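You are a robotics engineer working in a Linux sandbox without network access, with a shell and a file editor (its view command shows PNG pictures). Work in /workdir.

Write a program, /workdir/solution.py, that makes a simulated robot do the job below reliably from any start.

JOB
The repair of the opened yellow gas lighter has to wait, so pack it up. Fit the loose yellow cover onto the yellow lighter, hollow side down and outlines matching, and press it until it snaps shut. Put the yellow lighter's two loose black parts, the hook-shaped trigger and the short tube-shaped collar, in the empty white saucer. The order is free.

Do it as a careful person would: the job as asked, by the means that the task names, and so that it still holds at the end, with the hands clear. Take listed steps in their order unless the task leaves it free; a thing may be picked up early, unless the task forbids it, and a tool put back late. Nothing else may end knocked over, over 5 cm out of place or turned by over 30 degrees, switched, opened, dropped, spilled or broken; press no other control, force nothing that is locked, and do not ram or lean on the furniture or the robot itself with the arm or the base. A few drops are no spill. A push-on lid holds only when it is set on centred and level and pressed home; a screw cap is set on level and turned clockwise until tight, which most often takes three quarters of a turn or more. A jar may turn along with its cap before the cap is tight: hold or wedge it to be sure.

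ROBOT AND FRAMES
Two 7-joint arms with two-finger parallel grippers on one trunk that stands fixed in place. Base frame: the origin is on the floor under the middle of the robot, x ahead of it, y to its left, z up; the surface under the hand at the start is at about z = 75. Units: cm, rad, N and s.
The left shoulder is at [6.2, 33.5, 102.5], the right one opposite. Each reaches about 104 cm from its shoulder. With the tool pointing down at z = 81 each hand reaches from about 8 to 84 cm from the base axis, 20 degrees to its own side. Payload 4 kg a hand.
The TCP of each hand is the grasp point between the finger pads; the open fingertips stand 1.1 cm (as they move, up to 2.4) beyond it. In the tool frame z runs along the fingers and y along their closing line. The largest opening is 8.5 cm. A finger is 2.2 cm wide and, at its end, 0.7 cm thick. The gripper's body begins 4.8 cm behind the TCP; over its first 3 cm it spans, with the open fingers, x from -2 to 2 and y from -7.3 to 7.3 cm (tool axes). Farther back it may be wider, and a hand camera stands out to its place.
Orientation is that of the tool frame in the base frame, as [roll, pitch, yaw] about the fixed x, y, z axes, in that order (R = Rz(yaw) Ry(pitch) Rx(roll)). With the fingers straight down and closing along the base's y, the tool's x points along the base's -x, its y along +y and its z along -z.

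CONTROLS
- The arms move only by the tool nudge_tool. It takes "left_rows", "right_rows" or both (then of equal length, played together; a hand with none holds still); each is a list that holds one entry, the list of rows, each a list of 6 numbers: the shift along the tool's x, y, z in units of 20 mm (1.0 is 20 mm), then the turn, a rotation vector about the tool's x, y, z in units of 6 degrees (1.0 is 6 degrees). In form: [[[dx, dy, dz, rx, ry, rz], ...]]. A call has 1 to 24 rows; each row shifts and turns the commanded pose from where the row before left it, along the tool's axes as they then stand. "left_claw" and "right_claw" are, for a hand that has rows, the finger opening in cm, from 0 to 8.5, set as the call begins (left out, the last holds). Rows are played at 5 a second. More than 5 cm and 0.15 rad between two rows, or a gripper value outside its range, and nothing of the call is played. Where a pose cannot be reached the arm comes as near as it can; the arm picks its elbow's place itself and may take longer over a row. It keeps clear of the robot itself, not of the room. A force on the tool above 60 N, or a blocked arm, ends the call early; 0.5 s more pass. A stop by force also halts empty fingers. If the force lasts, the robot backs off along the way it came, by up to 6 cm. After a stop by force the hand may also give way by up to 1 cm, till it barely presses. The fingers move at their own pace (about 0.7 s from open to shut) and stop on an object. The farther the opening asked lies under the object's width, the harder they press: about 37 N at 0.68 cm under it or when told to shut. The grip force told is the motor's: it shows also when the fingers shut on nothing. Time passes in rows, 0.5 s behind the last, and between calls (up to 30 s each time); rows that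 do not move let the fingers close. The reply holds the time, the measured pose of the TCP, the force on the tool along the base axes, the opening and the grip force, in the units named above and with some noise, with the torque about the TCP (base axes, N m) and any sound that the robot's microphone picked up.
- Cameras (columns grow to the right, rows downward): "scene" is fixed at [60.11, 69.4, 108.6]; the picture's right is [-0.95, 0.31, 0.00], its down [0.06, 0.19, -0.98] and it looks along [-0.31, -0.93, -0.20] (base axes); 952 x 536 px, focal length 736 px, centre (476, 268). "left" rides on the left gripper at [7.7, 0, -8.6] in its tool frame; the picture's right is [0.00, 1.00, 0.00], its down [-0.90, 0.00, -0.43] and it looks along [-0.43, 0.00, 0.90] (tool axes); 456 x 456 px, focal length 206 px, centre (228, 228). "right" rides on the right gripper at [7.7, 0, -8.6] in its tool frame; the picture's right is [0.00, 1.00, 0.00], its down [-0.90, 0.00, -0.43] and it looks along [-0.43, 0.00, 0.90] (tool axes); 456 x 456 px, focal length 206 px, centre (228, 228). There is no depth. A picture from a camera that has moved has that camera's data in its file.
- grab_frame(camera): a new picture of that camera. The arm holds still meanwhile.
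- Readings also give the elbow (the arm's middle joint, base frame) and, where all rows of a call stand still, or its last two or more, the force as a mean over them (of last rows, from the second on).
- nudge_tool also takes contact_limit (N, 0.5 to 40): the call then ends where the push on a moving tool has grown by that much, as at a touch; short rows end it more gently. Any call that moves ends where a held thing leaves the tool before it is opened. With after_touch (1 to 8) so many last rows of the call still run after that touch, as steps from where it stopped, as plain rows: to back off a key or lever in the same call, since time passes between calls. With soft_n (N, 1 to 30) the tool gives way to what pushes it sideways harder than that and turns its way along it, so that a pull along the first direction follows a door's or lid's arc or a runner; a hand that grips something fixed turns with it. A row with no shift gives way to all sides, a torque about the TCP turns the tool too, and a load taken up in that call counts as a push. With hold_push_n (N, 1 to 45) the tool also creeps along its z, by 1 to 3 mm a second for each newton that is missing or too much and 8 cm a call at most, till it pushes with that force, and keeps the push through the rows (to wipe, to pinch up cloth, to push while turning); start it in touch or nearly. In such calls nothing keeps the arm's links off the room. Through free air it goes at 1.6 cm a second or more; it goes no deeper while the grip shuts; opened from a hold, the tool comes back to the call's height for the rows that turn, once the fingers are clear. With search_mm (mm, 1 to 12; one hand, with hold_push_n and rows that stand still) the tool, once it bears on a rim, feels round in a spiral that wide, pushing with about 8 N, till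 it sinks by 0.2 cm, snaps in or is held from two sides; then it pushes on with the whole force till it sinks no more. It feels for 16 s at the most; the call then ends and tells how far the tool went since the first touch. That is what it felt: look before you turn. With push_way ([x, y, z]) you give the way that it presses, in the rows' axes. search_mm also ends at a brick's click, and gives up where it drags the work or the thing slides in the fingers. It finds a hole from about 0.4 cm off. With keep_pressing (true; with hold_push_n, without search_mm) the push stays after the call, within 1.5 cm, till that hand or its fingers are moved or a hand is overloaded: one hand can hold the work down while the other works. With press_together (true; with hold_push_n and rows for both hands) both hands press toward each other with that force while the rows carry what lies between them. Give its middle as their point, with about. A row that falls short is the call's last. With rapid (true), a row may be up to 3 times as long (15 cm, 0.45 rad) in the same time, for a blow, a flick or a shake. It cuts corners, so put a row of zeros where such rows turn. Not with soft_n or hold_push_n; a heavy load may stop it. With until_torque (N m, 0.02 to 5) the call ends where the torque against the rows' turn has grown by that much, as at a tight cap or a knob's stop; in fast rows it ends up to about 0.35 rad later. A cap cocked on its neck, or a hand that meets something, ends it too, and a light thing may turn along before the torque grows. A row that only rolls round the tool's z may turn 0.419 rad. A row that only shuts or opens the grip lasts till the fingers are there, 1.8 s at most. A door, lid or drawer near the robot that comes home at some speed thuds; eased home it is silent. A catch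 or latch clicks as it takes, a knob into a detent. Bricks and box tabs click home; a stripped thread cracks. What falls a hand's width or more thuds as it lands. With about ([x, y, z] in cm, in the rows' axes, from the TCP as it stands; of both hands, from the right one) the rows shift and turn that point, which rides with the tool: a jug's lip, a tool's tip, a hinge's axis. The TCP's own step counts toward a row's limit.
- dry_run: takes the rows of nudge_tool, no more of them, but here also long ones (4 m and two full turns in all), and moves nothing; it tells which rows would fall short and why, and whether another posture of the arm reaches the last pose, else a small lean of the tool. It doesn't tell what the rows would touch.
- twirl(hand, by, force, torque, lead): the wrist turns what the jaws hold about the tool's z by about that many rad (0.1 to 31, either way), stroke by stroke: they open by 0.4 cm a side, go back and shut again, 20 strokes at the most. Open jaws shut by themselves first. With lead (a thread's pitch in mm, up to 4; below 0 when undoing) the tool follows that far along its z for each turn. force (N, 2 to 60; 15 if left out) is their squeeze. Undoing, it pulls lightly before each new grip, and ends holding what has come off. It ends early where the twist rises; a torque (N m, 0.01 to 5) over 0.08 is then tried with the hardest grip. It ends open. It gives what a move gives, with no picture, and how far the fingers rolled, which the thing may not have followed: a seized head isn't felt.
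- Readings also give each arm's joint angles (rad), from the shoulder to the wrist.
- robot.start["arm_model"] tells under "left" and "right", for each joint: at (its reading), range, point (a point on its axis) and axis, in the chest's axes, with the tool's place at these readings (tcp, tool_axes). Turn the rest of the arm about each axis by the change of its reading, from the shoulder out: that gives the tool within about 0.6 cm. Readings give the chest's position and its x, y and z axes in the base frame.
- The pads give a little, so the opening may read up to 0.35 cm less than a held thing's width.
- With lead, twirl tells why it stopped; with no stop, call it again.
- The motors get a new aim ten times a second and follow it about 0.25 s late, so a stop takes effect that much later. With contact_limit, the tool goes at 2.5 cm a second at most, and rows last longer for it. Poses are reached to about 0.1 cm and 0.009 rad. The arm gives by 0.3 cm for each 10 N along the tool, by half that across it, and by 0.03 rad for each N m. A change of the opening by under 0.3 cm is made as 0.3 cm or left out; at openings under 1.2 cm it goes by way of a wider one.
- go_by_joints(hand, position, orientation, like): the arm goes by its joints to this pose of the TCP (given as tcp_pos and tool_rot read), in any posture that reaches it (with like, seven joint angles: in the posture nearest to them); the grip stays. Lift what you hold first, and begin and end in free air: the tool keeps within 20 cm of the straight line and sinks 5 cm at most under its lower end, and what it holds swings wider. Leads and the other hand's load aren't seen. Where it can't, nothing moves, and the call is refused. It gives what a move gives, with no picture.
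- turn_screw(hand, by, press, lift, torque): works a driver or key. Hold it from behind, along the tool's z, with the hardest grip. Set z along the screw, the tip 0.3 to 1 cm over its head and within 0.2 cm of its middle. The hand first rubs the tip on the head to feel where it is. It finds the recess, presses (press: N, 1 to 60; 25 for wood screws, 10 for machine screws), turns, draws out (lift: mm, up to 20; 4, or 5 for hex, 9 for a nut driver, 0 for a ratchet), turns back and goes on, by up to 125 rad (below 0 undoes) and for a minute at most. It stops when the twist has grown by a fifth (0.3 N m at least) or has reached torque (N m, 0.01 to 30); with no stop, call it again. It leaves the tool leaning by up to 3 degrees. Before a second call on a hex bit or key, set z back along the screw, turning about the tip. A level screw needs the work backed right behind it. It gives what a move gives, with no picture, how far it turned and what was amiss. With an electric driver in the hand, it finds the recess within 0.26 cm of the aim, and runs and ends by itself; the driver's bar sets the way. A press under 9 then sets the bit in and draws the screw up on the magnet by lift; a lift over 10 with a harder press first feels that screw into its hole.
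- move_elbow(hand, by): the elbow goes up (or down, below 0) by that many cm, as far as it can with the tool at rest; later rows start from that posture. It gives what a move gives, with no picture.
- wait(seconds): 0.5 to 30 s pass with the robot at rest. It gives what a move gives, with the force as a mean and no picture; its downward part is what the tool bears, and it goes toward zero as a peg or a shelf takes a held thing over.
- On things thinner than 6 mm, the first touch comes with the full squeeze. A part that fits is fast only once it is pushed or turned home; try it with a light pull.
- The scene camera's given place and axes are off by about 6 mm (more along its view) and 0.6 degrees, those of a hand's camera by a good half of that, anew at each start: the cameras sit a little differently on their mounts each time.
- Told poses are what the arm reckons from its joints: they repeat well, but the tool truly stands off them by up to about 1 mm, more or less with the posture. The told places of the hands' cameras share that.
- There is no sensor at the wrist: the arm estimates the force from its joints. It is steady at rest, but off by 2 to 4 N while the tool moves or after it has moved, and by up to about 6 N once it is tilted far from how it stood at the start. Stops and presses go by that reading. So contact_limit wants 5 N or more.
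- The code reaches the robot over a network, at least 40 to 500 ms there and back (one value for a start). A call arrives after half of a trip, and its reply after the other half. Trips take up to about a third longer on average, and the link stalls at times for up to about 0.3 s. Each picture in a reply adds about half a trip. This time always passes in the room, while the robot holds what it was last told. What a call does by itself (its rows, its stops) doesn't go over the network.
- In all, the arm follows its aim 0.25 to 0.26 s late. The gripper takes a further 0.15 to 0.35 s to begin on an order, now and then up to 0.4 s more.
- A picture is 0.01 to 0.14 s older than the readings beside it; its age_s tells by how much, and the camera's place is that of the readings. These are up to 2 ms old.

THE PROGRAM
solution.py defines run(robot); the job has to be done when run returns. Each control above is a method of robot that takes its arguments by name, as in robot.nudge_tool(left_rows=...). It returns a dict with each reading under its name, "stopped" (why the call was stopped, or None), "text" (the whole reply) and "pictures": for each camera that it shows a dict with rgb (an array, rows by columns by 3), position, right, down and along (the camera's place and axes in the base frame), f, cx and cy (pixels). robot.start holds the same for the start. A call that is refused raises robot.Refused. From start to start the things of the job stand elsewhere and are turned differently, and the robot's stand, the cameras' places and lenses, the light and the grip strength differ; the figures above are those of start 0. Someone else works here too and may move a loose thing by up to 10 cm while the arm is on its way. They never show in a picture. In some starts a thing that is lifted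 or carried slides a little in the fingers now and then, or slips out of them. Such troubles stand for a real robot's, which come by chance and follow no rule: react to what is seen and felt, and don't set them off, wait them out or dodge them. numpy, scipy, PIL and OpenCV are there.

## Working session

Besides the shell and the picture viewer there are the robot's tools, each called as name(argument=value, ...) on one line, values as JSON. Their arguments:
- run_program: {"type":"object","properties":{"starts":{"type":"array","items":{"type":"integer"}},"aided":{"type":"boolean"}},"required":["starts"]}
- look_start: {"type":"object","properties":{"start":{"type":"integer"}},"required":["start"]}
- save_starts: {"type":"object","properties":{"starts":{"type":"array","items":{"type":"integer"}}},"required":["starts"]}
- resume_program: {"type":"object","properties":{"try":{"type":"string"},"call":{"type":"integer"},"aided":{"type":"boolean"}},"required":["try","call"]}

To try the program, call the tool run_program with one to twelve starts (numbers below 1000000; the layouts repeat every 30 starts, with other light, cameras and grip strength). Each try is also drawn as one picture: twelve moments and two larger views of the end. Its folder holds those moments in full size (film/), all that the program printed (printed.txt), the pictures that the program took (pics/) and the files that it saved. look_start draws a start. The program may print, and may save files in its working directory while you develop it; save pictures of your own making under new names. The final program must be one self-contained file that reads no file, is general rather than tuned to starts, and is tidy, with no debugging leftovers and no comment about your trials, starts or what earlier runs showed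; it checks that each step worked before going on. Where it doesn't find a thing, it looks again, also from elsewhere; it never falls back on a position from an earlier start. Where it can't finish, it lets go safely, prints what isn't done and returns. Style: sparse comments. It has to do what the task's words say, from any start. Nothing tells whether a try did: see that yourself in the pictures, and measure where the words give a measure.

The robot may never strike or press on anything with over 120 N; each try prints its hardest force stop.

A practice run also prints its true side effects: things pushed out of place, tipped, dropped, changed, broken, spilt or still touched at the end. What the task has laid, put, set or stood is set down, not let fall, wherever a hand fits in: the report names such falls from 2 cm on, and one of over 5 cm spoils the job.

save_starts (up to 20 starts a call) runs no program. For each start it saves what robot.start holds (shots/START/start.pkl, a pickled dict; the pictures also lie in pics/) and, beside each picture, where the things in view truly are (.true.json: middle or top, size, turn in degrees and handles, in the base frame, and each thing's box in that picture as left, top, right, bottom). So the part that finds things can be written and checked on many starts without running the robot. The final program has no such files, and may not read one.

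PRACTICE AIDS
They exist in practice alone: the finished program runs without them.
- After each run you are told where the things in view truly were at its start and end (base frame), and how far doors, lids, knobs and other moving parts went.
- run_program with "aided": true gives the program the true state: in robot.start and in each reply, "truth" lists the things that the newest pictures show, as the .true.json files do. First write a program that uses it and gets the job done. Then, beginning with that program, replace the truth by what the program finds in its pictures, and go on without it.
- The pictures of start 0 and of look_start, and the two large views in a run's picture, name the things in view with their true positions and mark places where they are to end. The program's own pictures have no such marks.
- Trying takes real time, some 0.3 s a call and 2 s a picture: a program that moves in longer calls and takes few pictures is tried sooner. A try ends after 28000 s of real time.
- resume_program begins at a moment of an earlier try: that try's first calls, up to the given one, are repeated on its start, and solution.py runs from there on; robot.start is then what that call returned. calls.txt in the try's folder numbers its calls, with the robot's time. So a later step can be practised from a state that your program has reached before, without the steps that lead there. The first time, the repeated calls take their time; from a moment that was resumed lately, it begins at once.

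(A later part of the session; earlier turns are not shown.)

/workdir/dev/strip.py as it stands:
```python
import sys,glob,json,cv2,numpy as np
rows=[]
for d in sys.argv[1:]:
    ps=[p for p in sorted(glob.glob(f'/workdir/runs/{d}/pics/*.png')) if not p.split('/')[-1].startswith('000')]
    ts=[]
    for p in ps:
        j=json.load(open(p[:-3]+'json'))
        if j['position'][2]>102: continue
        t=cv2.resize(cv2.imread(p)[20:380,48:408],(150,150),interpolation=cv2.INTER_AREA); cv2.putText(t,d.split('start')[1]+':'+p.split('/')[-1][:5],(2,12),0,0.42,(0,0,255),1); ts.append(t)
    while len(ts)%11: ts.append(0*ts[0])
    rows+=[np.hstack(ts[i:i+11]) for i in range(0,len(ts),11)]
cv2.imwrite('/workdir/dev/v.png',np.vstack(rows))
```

run_program(starts=[460,461,462,463,464,465,466,467,468,469])

```text
start 460: the program ran to its end; ended at 290 s after 149 calls; force stops 0; side effects: none; picture: runs/074_start460/film.png
truly, at the start (base frame, cm): gas lighter middle [38.1, 15.5, 75.7], turned 0.0 degrees; lighter trigger middle [38.6, 1.0, 75.4], turned -133.0 degrees; parts saucer middle [37.1, -29.2, 76.0], turned 34.0 degrees; lighter collar middle [69.0, 3.4, 75.9], turned -174.0 degrees; lighter cover middle [37.5, 28.7, 75.5], turned -90.0 degrees; ignition wire middle [35.5, 15.8, 76.1]; gas hose middle [34.8, 15.5, 75.6]; yellow lighter igniter button middle [32.7, 16.1, 75.9], slid to -0.0 (shut 0.0, open 0.4); yellow lighter gas lever middle [31.6, 15.1, 76.1], slid to -0.0 (shut 0.0, open 0.4); tape roll middle [62.2, 39.5, 76.3], turned -70.0 degrees; lace mat middle [65.0, 15.0, 75.0], its own corners [[52.6, 32.3, 75.0], [52.6, -2.3, 75.0], [77.4, -2.3, 75.0], [77.4, 32.3, 75.0]], 100% lying open; yellow lighter flame lever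 middle [30.7, 13.8, 75.9], turned to 0.0 degrees (shut -14.0, open 14.0); small screwdriver middle [62.5, 4.3, 75.8], turned 51.0 degrees; spare slide catch middle [76.0, 17.4, 75.3], turned 16.0 degrees; tweezers middle [55.5, 52.6, 75.4], turned -8.0 degrees; tweezer arm middle [55.0, 53.1, 75.4], turned to -0.0 degrees (shut 0.0, open 4.0)
truly, at the end (base frame, cm): gas lighter middle [38.1, 15.5, 75.7], turned 0.0 degrees; lighter trigger middle [36.6, -31.0, 76.0], turned 110.0 degrees; parts saucer middle [37.0, -29.5, 76.0], turned 34.0 degrees; lighter collar middle [36.0, -27.9, 76.4], turned -171.0 degrees; candle snuffer middle [53.6, -46.6, 76.6], turned -78.0 degrees; tweezers middle [55.5, 52.6, 75.4], turned -8.0 degrees; tweezer arm middle [55.0, 53.1, 75.4], turned to -0.0 degrees (shut 0.0, open 4.0); pliers middle [54.8, 61.3, 75.8], turned -22.0 degrees; tape roll middle [62.2, 39.5, 76.3], turned -70.0 degrees; lighter cover middle [32.4, 15.5, 76.4], turned 0.0 degrees
truly, parts that move: yellow lighter igniter button slides from 0 (shut) to 4 (open) mm: -0 at the start, -0 to -0 on the way, -0 at the end; yellow lighter gas lever slides from 0 (shut) to 4 (open) mm: -0 at the start, -0 to -0 on the way, -0 at the end; yellow lighter flame lever turns from -14 (shut) to 14 (open) degrees: 0 at the start, 0 to 0 on the way, 0 at the end; tweezer arm turns from 0 (shut) to 4 (open) degrees: -0 at the start, -0 to -0 on the way, -0 at the end

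start 461: the program ran to its end; ended at 222 s after 104 calls; force stops 0; side effects: none; picture: runs/074_start461/film.png
truly, at the start (base frame, cm): gas lighter middle [43.1, 10.5, 75.7], turned 0.0 degrees; lighter trigger middle [36.3, -3.8, 75.4], turned -167.0 degrees; parts saucer middle [42.0, -27.3, 76.0], turned 22.0 degrees; lighter collar middle [74.0, -1.6, 75.9], turned -174.0 degrees; lighter cover middle [42.5, 23.7, 75.5], turned -90.0 degrees; ignition wire middle [40.5, 10.8, 76.1]; gas hose middle [39.8, 10.5, 75.6]; yellow lighter gas lever middle [36.6, 10.1, 76.1], slid to -0.0 (shut 0.0, open 0.4); tape roll middle [67.2, 34.5, 76.3], turned -70.0 degrees; yellow lighter flame lever middle [35.7, 8.8, 75.9], turned to 0.0 degrees (shut -14.0, open 14.0); tweezers middle [60.5, 47.6, 75.4], turned -8.0 degrees; tweezer arm middle [60.0, 48.1, 75.4], turned to -0.0 degrees (shut 0.0, open 4.0); nozzle insulator middle [63.7, 4.5, 75.4], turned -62.0 degrees; lace mat middle [70.0, 10.0, 75.0], its own corners [[57.6, 27.3, 75.0], [57.6, -7.3, 75.0], [82.4, -7.3, 75.0], [82.4, 27.3, 75.0]], 100% lying open; tape tile middle [73.5, 42.5, 75.1], turned -82.0 degrees; small screwdriver middle [67.5, -0.7, 75.8], turned 51.0 degrees
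truly, at the end (base frame, cm): gas lighter middle [43.2, 10.5, 75.7], turned 0.0 degrees; lighter trigger middle [42.1, -28.9, 76.0], turned 89.0 degrees; parts saucer middle [42.0, -27.4, 76.0], turned 22.0 degrees; lighter collar middle [41.9, -26.1, 76.3], turned -169.0 degrees; candle snuffer middle [58.6, -51.6, 76.6], turned -78.0 degrees; tweezers middle [60.5, 47.6, 75.4], turned -8.0 degrees; pliers middle [59.8, 56.3, 75.8], turned -22.0 degrees; tweezer arm middle [60.0, 48.1, 75.4], turned to -0.0 degrees (shut 0.0, open 4.0)
truly, parts that move: yellow lighter gas lever slides from 0 (shut) to 4 (open) mm: -0 at the start, -0 to -0 on the way, -0 at the end; yellow lighter flame lever turns from -14 (shut) to 14 (open) degrees: 0 at the start, 0 to 0 on the way, 0 at the end; tweezer arm turns from 0 (shut) to 4 (open) degrees: -0 at the start, -0 to -0 on the way, -0 at the end; yellow lighter igniter button slides from 0 (shut) to 4 (open) mm: -0 at the start, -0 to -0 on the way, -0 at the end

start 462: the program ran to its end; ended at 215 s after 116 calls; force stops 0; side effects: none; picture: runs/074_start462/film.png
truly, at the start (base frame, cm): gas lighter middle [43.1, 5.5, 75.7], turned 0.0 degrees; lighter trigger middle [47.5, -2.1, 75.4], turned -102.0 degrees; parts saucer middle [50.2, -28.3, 76.0], turned 4.0 degrees; lighter collar middle [74.0, -6.6, 75.9], turned -174.0 degrees; lighter cover middle [42.5, 18.7, 75.5], turned -90.0 degrees; ignition wire middle [40.5, 5.8, 76.1]; gas hose middle [39.8, 5.5, 75.6]; yellow lighter gas lever middle [36.6, 5.1, 76.1], slid to -0.0 (shut 0.0, open 0.4); yellow lighter flame lever middle [35.7, 3.8, 75.9], turned to 0.0 degrees (shut -14.0, open 14.0); small screwdriver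 middle [67.5, -5.7, 75.8], turned 51.0 degrees; nozzle insulator middle [63.7, -0.5, 75.4], turned -62.0 degrees; butane can middle [80.0, -48.0, 82.8], turned 110.0 degrees; tape roll middle [67.2, 29.5, 76.3], turned -70.0 degrees; candle snuffer middle [58.6, -56.6, 76.6], turned -78.0 degrees; lace mat middle [70.0, 5.0, 75.0], its own corners [[57.6, 22.3, 75.0], [57.6, -12.3, 75.0], [82.4, -12.3, 75.0], [82.4, 22.3, 75.0]], 100% lying open; tweezers middle [60.5, 42.6, 75.4], turned -8.0 degrees
truly, at the end (base frame, cm): gas lighter middle [43.1, 5.4, 75.7], turned 0.0 degrees; lighter trigger middle [50.5, -30.2, 76.0], turned -95.0 degrees; parts saucer middle [50.2, -28.5, 76.0], turned 4.0 degrees; lighter collar middle [50.1, -27.7, 76.3], turned -173.0 degrees; candle snuffer middle [58.6, -56.6, 76.6], turned -78.0 degrees
truly, parts that move: yellow lighter gas lever slides from 0 (shut) to 4 (open) mm: -0 at the start, -0 to -0 on the way, -0 at the end; yellow lighter flame lever turns from -14 (shut) to 14 (open) degrees: 0 at the start, 0 to 0 on the way, 0 at the end; tweezer arm turns from 0 (shut) to 4 (open) degrees: -0 at the start, -0 to -0 on the way, -0 at the end; yellow lighter igniter button slides from 0 (shut) to 4 (open) mm: -0 at the start, -0 to -0 on the way, -0 at the end

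start 463: the program ran to its end; ended at 232 s after 116 calls; force stops 0; side effects: none; picture: runs/074_start463/film.png
truly, at the start (base frame, cm): gas lighter middle [43.1, 10.5, 75.7], turned 0.0 degrees; lighter trigger middle [31.0, -8.3, 75.4], turned -151.0 degrees; parts saucer middle [42.8, -25.7, 76.0], turned -51.0 degrees; lighter collar middle [74.0, -1.6, 75.9], turned -174.0 degrees; lighter cover middle [42.5, 23.7, 75.5], turned -90.0 degrees; ignition wire middle [40.5, 10.8, 76.1]; gas hose middle [39.8, 10.5, 75.6]; yellow lighter igniter button middle [37.7, 11.1, 75.9], slid to -0.0 (shut 0.0, open 0.4); yellow lighter gas lever middle [36.6, 10.1, 76.1], slid to -0.0 (shut 0.0, open 0.4); yellow lighter flame lever middle [35.7, 8.8, 75.9], turned to 0.0 degrees (shut -14.0, open 14.0); tape roll middle [67.2, 34.5, 76.3], turned -70.0 degrees; small screwdriver middle [67.5, -0.7, 75.8], turned 51.0 degrees; lace mat middle [70.0, 10.0, 75.0], its own corners [[57.6, 27.3, 75.0], [57.6, -7.4, 75.0], [82.4, -7.4, 75.0], [82.4, 27.3, 75.0]], 100% lying open; can cap middle [80.0, -43.0, 91.1], turned 110.0 degrees; tweezers middle [60.5, 47.6, 75.4], turned -8.0 degrees; tweezer arm middle [60.0, 48.1, 75.4], turned to -0.0 degrees (shut 0.0, open 4.0)
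truly, at the end (base frame, cm): gas lighter middle [43.2, 10.5, 75.7], turned 0.0 degrees; lighter trigger middle [42.9, -27.3, 76.0], turned 92.0 degrees; parts saucer middle [42.8, -25.8, 76.0], turned -51.0 degrees; lighter collar middle [42.4, -24.3, 76.4], turned -169.0 degrees; candle snuffer middle [58.6, -51.7, 76.6], turned -78.0 degrees; tweezers middle [60.5, 47.6, 75.4], turned -8.0 degrees; pliers middle [59.8, 56.2, 75.8], turned -22.0 degrees
truly, parts that move: yellow lighter igniter button slides from 0 (shut) to 4 (open) mm: -0 at the start, -0 to -0 on the way, -0 at the end; yellow lighter gas lever slides from 0 (shut) to 4 (open) mm: -0 at the start, -0 to -0 on the way, -0 at the end; yellow lighter flame lever turns from -14 (shut) to 14 (open) degrees: 0 at the start, 0 to 0 on the way, 0 at the end; tweezer arm turns from 0 (shut) to 4 (open) degrees: -0 at the start, -0 to -0 on the way, -0 at the end

start 464: the program ran to its end; ended at 196 s after 104 calls; force stops 0; side effects: none; picture: runs/074_start464/film.png
truly, at the start (base frame, cm): gas lighter middle [43.8, -8.5, 75.7], turned 2.0 degrees; lighter trigger middle [44.0, -15.5, 75.4], turned 177.0 degrees; parts saucer middle [37.7, -38.2, 76.0], turned 27.0 degrees; lighter collar middle [74.0, -16.6, 75.9], turned -174.0 degrees; lighter cover middle [42.5, 8.7, 75.5], turned -90.0 degrees; yellow lighter igniter button middle [38.4, -8.0, 75.9], slid to -0.0 (shut 0.0, open 0.4); ignition wire middle [41.2, -8.3, 76.1]; yellow lighter gas lever middle [37.3, -9.1, 76.1], slid to -0.0 (shut 0.0, open 0.4); gas hose middle [40.4, -8.6, 75.6]; yellow lighter flame lever middle [36.4, -10.4, 75.9], turned to 0.0 degrees (shut -14.0, open 14.0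); small screwdriver middle [67.5, -15.7, 75.8], turned 51.0 degrees; can cap middle [80.0, -58.0, 91.1], turned 110.0 degrees; nozzle insulator middle [63.7, -10.5, 75.4], turned -62.0 degrees; butane can middle [80.0, -58.0, 82.8], turned 110.0 degrees; candle snuffer middle [58.6, -66.7, 76.6], turned -78.0 degrees; tape roll middle [67.2, 19.5, 76.3], turned -70.0 degrees
truly, at the end (base frame, cm): gas lighter middle [43.8, -8.7, 75.7], turned 1.0 degrees; lighter trigger middle [36.4, -40.8, 76.0], turned 68.0 degrees; parts saucer middle [37.4, -38.8, 76.0], turned 29.0 degrees; lighter collar middle [37.4, -37.7, 76.4], turned 169.0 degrees; pliers middle [59.8, 41.2, 75.8], turned -22.0 degrees; tweezers middle [60.5, 32.6, 75.4], turned -8.0 degrees; tweezer arm middle [60.0, 33.1, 75.4], turned to -0.0 degrees (shut 0.0, open 4.0); candle snuffer middle [58.6, -66.7, 76.6], turned -78.0 degrees
truly, parts that move: yellow lighter igniter button slides from 0 (shut) to 4 (open) mm: -0 at the start, -0 to -0 on the way, -0 at the end; yellow lighter gas lever slides from 0 (shut) to 4 (open) mm: -0 at the start, -0 to -0 on the way, -0 at the end; yellow lighter flame lever turns from -14 (shut) to 14 (open) degrees: 0 at the start, 0 to 0 on the way, 0 at the end; tweezer arm turns from 0 (shut) to 4 (open) degrees: -0 at the start, -0 to -0 on the way, -0 at the end

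start 465: the program ran to its end; ended at 244 s after 106 calls; force stops 0; side effects: none; picture: runs/074_start465/film.png
truly, at the start (base frame, cm): gas lighter middle [43.1, 20.5, 75.7], turned 0.0 degrees; lighter trigger middle [43.9, -9.7, 75.4], turned -13.0 degrees; parts saucer middle [39.2, -25.1, 76.0], turned -110.0 degrees; lighter collar middle [74.0, 8.4, 75.9], turned -174.0 degrees; lighter cover middle [42.5, 33.7, 75.5], turned -90.0 degrees; tape roll middle [67.2, 44.5, 76.3], turned -70.0 degrees; ignition wire middle [40.5, 20.8, 76.1]; gas hose middle [39.8, 20.5, 75.6]; yellow lighter igniter button middle [37.7, 21.1, 75.9], slid to -0.0 (shut 0.0, open 0.4); yellow lighter gas lever middle [36.6, 20.1, 76.1], slid to -0.0 (shut 0.0, open 0.4); yellow lighter flame lever middle [35.7, 18.8, 75.9], turned to 0.0 degrees (shut -14.0, open 14.0); lace mat middle [70.0, 20.0, 75.0], its own corners [[57.6, 37.3, 75.0], [57.6, 2.6, 75.0], [82.4, 2.6, 75.0], [82.4, 37.3, 75.0]], 100% lying open; tweezers middle [60.5, 57.6, 75.4], turned -8.0 degrees; tweezer arm middle [60.0, 58.1, 75.4], turned to -0.0 degrees (shut 0.0, open 4.0); tape tile middle [73.5, 52.5, 75.1], turned -82.0 degrees; small screwdriver middle [67.5, 9.3, 75.8], turned 51.0 degrees
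truly, at the end (base frame, cm): gas lighter middle [43.1, 20.4, 75.7], turned 0.0 degrees; lighter trigger middle [38.8, -27.0, 76.0], turned -86.0 degrees; parts saucer middle [39.2, -25.4, 76.0], turned -109.0 degrees; lighter collar middle [37.1, -24.9, 76.3], turned -165.0 degrees; candle snuffer middle [58.6, -41.7, 76.6], turned -78.0 degrees; lighter cover middle [37.4, 20.4, 76.4], turned 0.0 degrees; tweezers middle [60.5, 57.6, 75.4], turned -8.0 degrees; tweezer arm middle [60.0, 58.1, 75.4], turned to -0.0 degrees (shut 0.0, open 4.0); pliers middle [59.8, 66.2, 75.8], turned -22.0 degrees; tape roll middle [67.2, 44.5, 76.3], turned -70.0 degrees; sponge middle [68.0, -46.0, 76.6]
truly, parts that move: yellow lighter igniter button slides from 0 (shut) to 4 (open) mm: -0 at the start, -0 to -0 on the way, -0 at the end; yellow lighter gas lever slides from 0 (shut) to 4 (open) mm: -0 at the start, -0 to -0 on the way, -0 at the end; yellow lighter flame lever turns from -14 (shut) to 14 (open) degrees: 0 at the start, 0 to 0 on the way, 0 at the end; tweezer arm turns from 0 (shut) to 4 (open) degrees: -0 at the start, -0 to -0 on the way, -0 at the end; kitchen scale tare button slides from 0 (shut) to 2 (open) mm: -0 at the start, -0 to -0 on the way, -0 at the end

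start 466: the program ran to its end; ended at 205 s after 105 calls; force stops 0; side effects: none; picture: runs/074_start466/film.png
truly, at the start (base frame, cm): gas lighter middle [43.1, -4.5, 75.7], turned 0.0 degrees; lighter trigger middle [31.7, -10.5, 75.4], turned -72.0 degrees; parts saucer middle [38.5, -33.9, 76.0], turned -94.0 degrees; lighter collar middle [74.0, -16.6, 75.9], turned -174.0 degrees; lighter cover middle [42.5, 8.7, 75.5], turned -90.0 degrees; ignition wire middle [40.5, -4.2, 76.1]; gas hose middle [39.8, -4.5, 75.6]; yellow lighter igniter button middle [37.7, -3.9, 75.9], slid to -0.0 (shut 0.0, open 0.4); yellow lighter gas lever middle [36.6, -4.9, 76.1], slid to -0.0 (shut 0.0, open 0.4); yellow lighter flame lever middle [35.7, -6.2, 75.9], turned to 0.0 degrees (shut -14.0, open 14.0); small screwdriver middle [67.5, -15.7, 75.8], turned 51.0 degrees; nozzle insulator middle [63.7, -10.5, 75.4], turned -62.0 degrees; tape roll middle [67.2, 19.5, 76.3], turned -70.0 degrees; lace mat middle [70.0, -5.0, 75.0], its own corners [[57.6, 12.3, 75.0], [57.6, -22.3, 75.0], [82.4, -22.3, 75.0], [82.4, 12.3, 75.0]], 100% lying open; tweezers middle [60.5, 32.6, 75.4], turned -8.0 degrees; can cap middle [80.0, -58.0, 91.1], turned 110.0 degrees
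truly, at the end (base frame, cm): gas lighter middle [43.1, -4.6, 75.7], turned 0.0 degrees; lighter trigger middle [38.8, -35.2, 76.0], turned -103.0 degrees; parts saucer middle [38.5, -33.9, 76.0], turned -94.0 degrees; lighter collar middle [38.8, -31.7, 76.4], turned 179.0 degrees; pliers middle [59.8, 41.3, 75.8], turned -22.0 degrees; tweezers middle [60.5, 32.6, 75.4], turned -8.0 degrees; tweezer arm middle [60.0, 33.1, 75.4], turned to -0.0 degrees (shut 0.0, open 4.0)
truly, parts that move: yellow lighter igniter button slides from 0 (shut) to 4 (open) mm: -0 at the start, -0 to -0 on the way, -0 at the end; yellow lighter gas lever slides from 0 (shut) to 4 (open) mm: -0 at the start, -0 to -0 on the way, -0 at the end; yellow lighter flame lever turns from -14 (shut) to 14 (open) degrees: 0 at the start, 0 to 0 on the way, 0 at the end; tweezer arm turns from 0 (shut) to 4 (open) degrees: -0 at the start, -0 to -0 on the way, -0 at the end

start 467: the program ran to its end; ended at 306 s after 156 calls; force stops 0; side effects: none; picture: runs/074_start467/film.png
truly, at the start (base frame, cm): gas lighter middle [38.1, 15.5, 75.7], turned 0.0 degrees; lighter trigger middle [29.0, 5.4, 75.4], turned 126.0 degrees; parts saucer middle [30.6, -25.5, 76.0], turned 165.0 degrees; lighter collar middle [69.0, 3.4, 75.9], turned -174.0 degrees; small screwdriver middle [62.5, 4.3, 75.8], turned 51.0 degrees; ignition wire middle [35.5, 15.8, 76.1]; can cap middle [75.0, -38.0, 91.1], turned 110.0 degrees; nozzle insulator middle [58.7, 9.5, 75.4], turned -62.0 degrees; lighter cover middle [37.5, 28.7, 75.5], turned -90.0 degrees; yellow lighter flame lever middle [30.7, 13.8, 75.9], turned to 0.0 degrees (shut -14.0, open 14.0); butane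 can middle [75.0, -38.0, 82.8], turned 110.0 degrees; lace mat middle [65.0, 15.0, 75.0], its own corners [[52.6, 32.3, 75.0], [52.6, -2.4, 75.0], [77.4, -2.4, 75.0], [77.4, 32.3, 75.0]], 100% lying open; candle snuffer middle [53.6, -46.7, 76.6], turned -78.0 degrees; tape roll middle [62.2, 39.5, 76.3], turned -70.0 degrees; sponge middle [63.0, -51.0, 76.6]; tealight middle [90.5, -9.5, 76.1], turned -90.0 degrees
truly, at the end (base frame, cm): gas lighter middle [38.2, 15.3, 75.7], turned 0.0 degrees; lighter trigger middle [31.1, -27.5, 76.0], turned 95.0 degrees; parts saucer middle [30.8, -25.8, 76.0], turned 164.0 degrees; lighter collar middle [29.2, -24.5, 76.4], turned -152.0 degrees; candle snuffer middle [53.6, -46.7, 76.6], turned -78.0 degrees; tweezers middle [55.5, 52.6, 75.4], turned -8.0 degrees; tweezer arm middle [55.0, 53.1, 75.4], turned to -0.0 degrees (shut 0.0, open 4.0); pliers middle [54.8, 61.2, 75.8], turned -22.0 degrees; sponge middle [63.0, -51.0, 76.6]; tape roll middle [62.2, 39.5, 76.3], turned -70.0 degrees; lighter cover middle [32.5, 15.3, 76.4], turned 0.0 degrees
truly, parts that move: yellow lighter flame lever turns from -14 (shut) to 14 (open) degrees: 0 at the start, 0 to 0 on the way, 0 at the end; tweezer arm turns from 0 (shut) to 4 (open) degrees: -0 at the start, -0 to -0 on the way, -0 at the end; yellow lighter gas lever slides from 0 (shut) to 4 (open) mm: -0 at the start, -0 to -0 on the way, -0 at the end; yellow lighter igniter button slides from 0 (shut) to 4 (open) mm: -0 at the start, -0 to -0 on the way, -0 at the end

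start 468: the program ran to its end; ended at 200 s after 105 calls; force stops 0; side effects: none; picture: runs/074_start468/film.png
truly, at the start (base frame, cm): gas lighter middle [38.1, 10.5, 75.7], turned 0.0 degrees; lighter trigger middle [41.4, 5.2, 75.4], turned 77.0 degrees; parts saucer middle [30.3, -27.7, 76.0], turned 176.0 degrees; lighter collar middle [69.0, -1.6, 75.9], turned -174.0 degrees; lighter cover middle [37.5, 23.7, 75.5], turned -90.0 degrees; small screwdriver middle [62.5, -0.7, 75.8], turned 51.0 degrees; tape roll middle [62.2, 34.5, 76.3], turned -70.0 degrees; can cap middle [75.0, -43.0, 91.1], turned 110.0 degrees; ignition wire middle [35.5, 10.8, 76.1]; gas hose middle [34.8, 10.5, 75.6]; tweezers middle [55.5, 47.6, 75.4], turned -8.0 degrees; yellow lighter igniter button middle [32.7, 11.1, 75.9], slid to -0.0 (shut 0.0, open 0.4); tweezer arm middle [55.0, 48.1, 75.4], turned to -0.0 degrees (shut 0.0, open 4.0); yellow lighter gas lever middle [31.6, 10.1, 76.1], slid to -0.0 (shut 0.0, open 0.4); tape strip middle [66.6, 40.4, 75.3], turned -82.0 degrees; yellow lighter flame lever middle [30.7, 8.8, 75.9], turned to 0.0 degrees (shut -14.0, open 14.0)
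truly, at the end (base frame, cm): gas lighter middle [38.2, 10.4, 75.7], turned 0.0 degrees; lighter trigger middle [30.1, -29.6, 76.0], turned 92.0 degrees; parts saucer middle [30.3, -27.9, 76.0], turned 176.0 degrees; lighter collar middle [30.2, -26.3, 76.4], turned -169.0 degrees; candle snuffer middle [53.6, -51.7, 76.6], turned -78.0 degrees; tweezers middle [55.5, 47.6, 75.4], turned -8.0 degrees; pliers middle [54.8, 56.2, 75.8], turned -22.0 degrees; tweezer arm middle [55.0, 48.1, 75.4], turned to -0.0 degrees (shut 0.0, open 4.0); sponge middle [63.0, -56.0, 76.6]; spray bottle trigger middle [69.7, -65.1, 97.5], turned to -0.0 degrees (shut 0.0, open 20.0); tape roll middle [62.2, 34.5, 76.3], turned -70.0 degrees; tape strip middle [66.4, 42.2, 75.3], turned -82.0 degrees; can cap middle [75.0, -43.0, 91.1], turned 110.0 degrees; tape strip middle [66.6, 40.4, 75.3], turned -82.0 degrees
truly, parts that move: yellow lighter igniter button slides from 0 (shut) to 4 (open) mm: -0 at the start, -0 to -0 on the way, -0 at the end; tweezer arm turns from 0 (shut) to 4 (open) degrees: -0 at the start, -0 to -0 on the way, -0 at the end; yellow lighter gas lever slides from 0 (shut) to 4 (open) mm: -0 at the start, -0 to -0 on the way, -0 at the end; yellow lighter flame lever turns from -14 (shut) to 14 (open) degrees: 0 at the start, 0 to 0 on the way, 0 at the end; spray bottle trigger turns from 0 (shut) to 20 (open) degrees: -0 at the start, -0 to -0 on the way, -0 at the end

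start 469: the program ran to its end; ended at 246 s after 121 calls; force stops 0; side effects: none; picture: runs/074_start469/film.png
truly, at the start (base frame, cm): gas lighter middle [38.1, 10.5, 75.7], turned 0.0 degrees; lighter trigger middle [35.0, -1.6, 75.4], turned 79.0 degrees; parts saucer middle [35.8, -39.1, 76.0], turned 10.0 degrees; lighter collar middle [69.0, -1.6, 75.9], turned -174.0 degrees; lighter cover middle [37.5, 23.7, 75.5], turned -90.0 degrees; lace mat middle [65.0, 10.0, 75.0], its own corners [[52.6, 27.3, 75.0], [52.6, -7.4, 75.0], [77.4, -7.4, 75.0], [77.4, 27.3, 75.0]], 100% lying open; ignition wire middle [35.5, 10.8, 76.1]; gas hose middle [34.8, 10.5, 75.6]; tape roll middle [62.2, 34.5, 76.3], turned -70.0 degrees; yellow lighter igniter button middle [32.7, 11.1, 75.9], slid to -0.0 (shut 0.0, open 0.4); yellow lighter gas lever middle [31.6, 10.1, 76.1], slid to -0.0 (shut 0.0, open 0.4); small screwdriver middle [62.5, -0.7, 75.8], turned 51.0 degrees; spare slide catch middle [76.0, 12.4, 75.3], turned 16.0 degrees; can cap middle [75.0, -43.0, 91.1], turned 110.0 degrees; tweezers middle [55.5, 47.6, 75.4], turned -8.0 degrees; tape tile middle [68.5, 42.5, 75.1], turned -82.0 degrees
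truly, at the end (base frame, cm): gas lighter middle [38.2, 10.4, 75.7], turned -1.0 degrees; lighter trigger middle [35.5, -41.5, 76.0], turned -114.0 degrees; parts saucer middle [35.8, -39.3, 76.0], turned 10.0 degrees; lighter collar middle [36.6, -38.1, 76.4], turned 169.0 degrees; candle snuffer middle [53.6, -51.7, 76.6], turned -78.0 degrees; tweezers middle [55.5, 47.6, 75.4], turned -8.0 degrees; pliers middle [54.8, 56.2, 75.8], turned -22.0 degrees; tweezer arm middle [55.0, 48.1, 75.4], turned to -0.0 degrees (shut 0.0, open 4.0); sponge middle [63.0, -56.0, 76.6]; tape roll middle [62.2, 34.5, 76.3], turned -70.0 degrees; can cap middle [75.0, -43.0, 91.1], turned 110.0 degrees
truly, parts that move: yellow lighter igniter button slides from 0 (shut) to 4 (open) mm: -0 at the start, -0 to -0 on the way, -0 at the end; yellow lighter gas lever slides from 0 (shut) to 4 (open) mm: -0 at the start, -0 to -0 on the way, -0 at the end; tweezer arm turns from 0 (shut) to 4 (open) degrees: -0 at the start, -0 to -0 on the way, -0 at the end; yellow lighter flame lever turns from -14 (shut) to 14 (open) degrees: 0 at the start, 0 to 0 on the way, 0 at the end
```

```bash
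cd /workdir; cat dev/ends.py | head -30; python3 dev/ends.py 074; for d in runs/074_*; do echo -n "$d: "; cat $d/printed.txt | tr '\n' ' '; echo; done
```

```text
import sys,glob,json,cv2,numpy as np
ds=sorted(glob.glob(f'/workdir/runs/{sys.argv[1]}_start*'),key=lambda p:int(p.split('start')[-1]))
tiles=[]
for d in ds:
    ps=[p for p in sorted(glob.glob(d+'/pics/*.png')) if not p.split('/')[-1].startswith('000')]
    chk=None
    for p in ps:
        j=json.load(open(p[:-3]+'json'))
        z=j['position'][2]
        if abs(z-93.6)<0.8 and chk is None: chk=p
    a=cv2.imread(chk) if chk else np.zeros((456,456,3),np.uint8)
    b=cv2.imread(ps[-1])
    a=cv2.resize(a[20:260,90:370],(280,240)); b=cv2.resize(b[30:210,140:320],(240,240))
    t=np.hstack([a,b]); cv2.putText(t,d.split('start')[-1],(4,18),0,0.6,(255,255,255),2); tiles.append(t)
    pr=open(d+'/printed.txt').read().strip()
    if pr: print(d,pr)
while len(tiles)%3: tiles.append(0*tiles[0])
cv2.imwrite('/workdir/dev/v.png',np.vstack([np.hstack(tiles[i:i+3]) for i in range(0,len(tiles),3)]))
runs/074_start460: 
runs/074_start461: 
runs/074_start462: 
runs/074_start463: 
runs/074_start464: 
runs/074_start465: 
runs/074_start466: 
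runs/074_start467: 
runs/074_start468: 
runs/074_start469: 
```

View /workdir/dev/v.png

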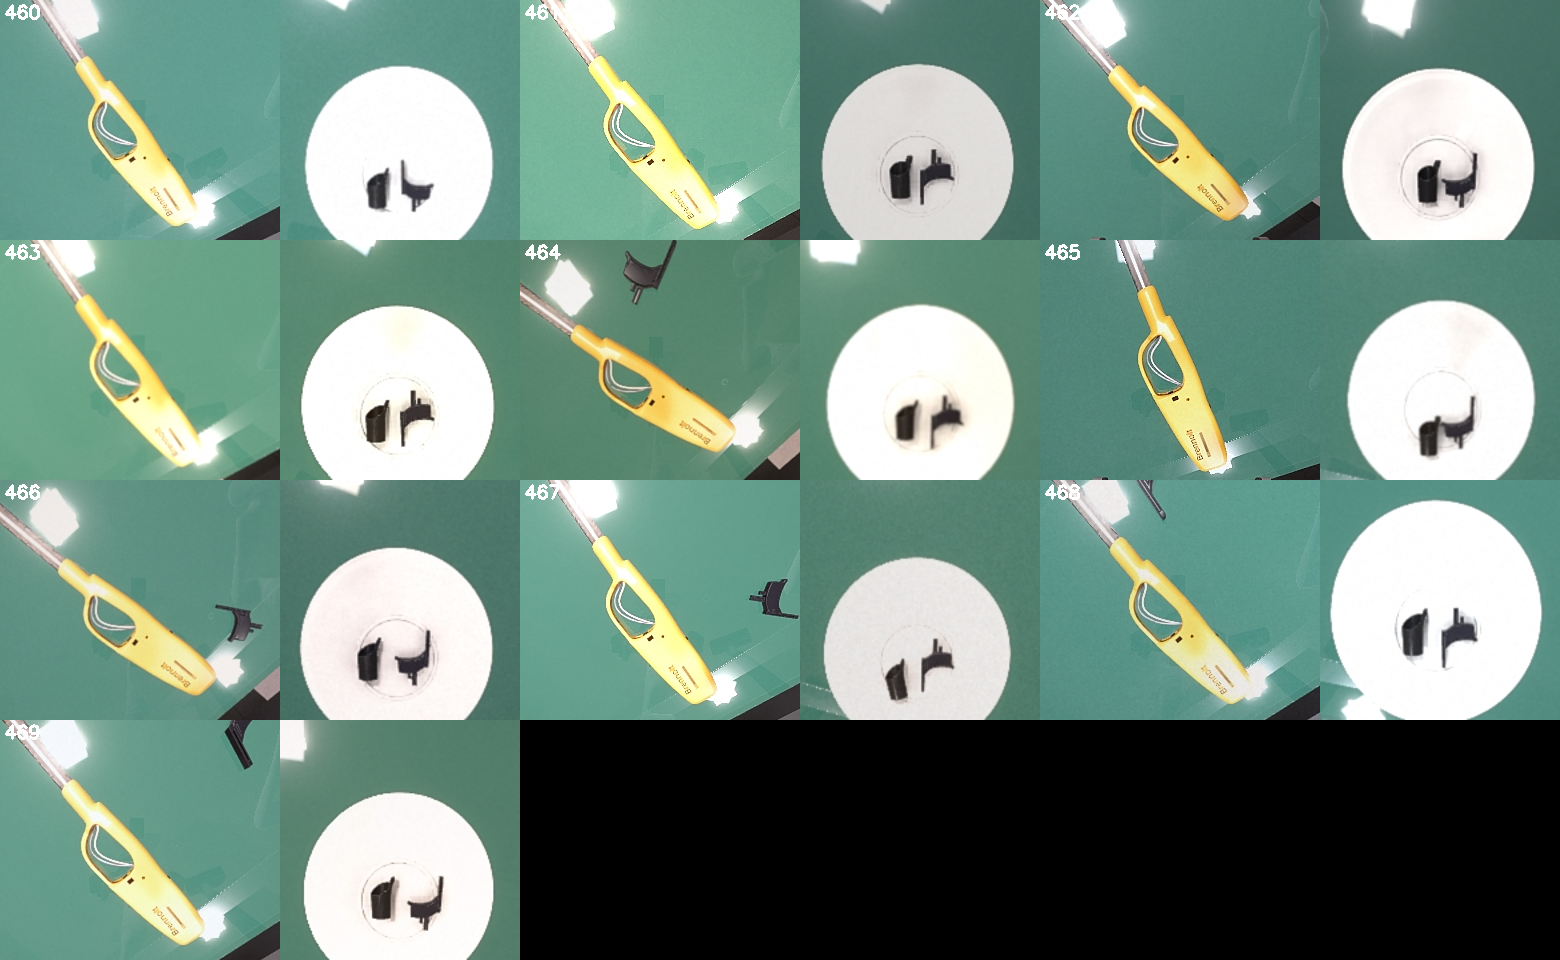

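```bash
cd /workdir; python3 dev/strip.py 074_start460 074_start467 074_start469 074_start462 074_start463; python3 -c "import cv2;print(cv2.imread('/workdir/dev/v.png').shape)"
```

```text
(1500, 1650, 3)
```

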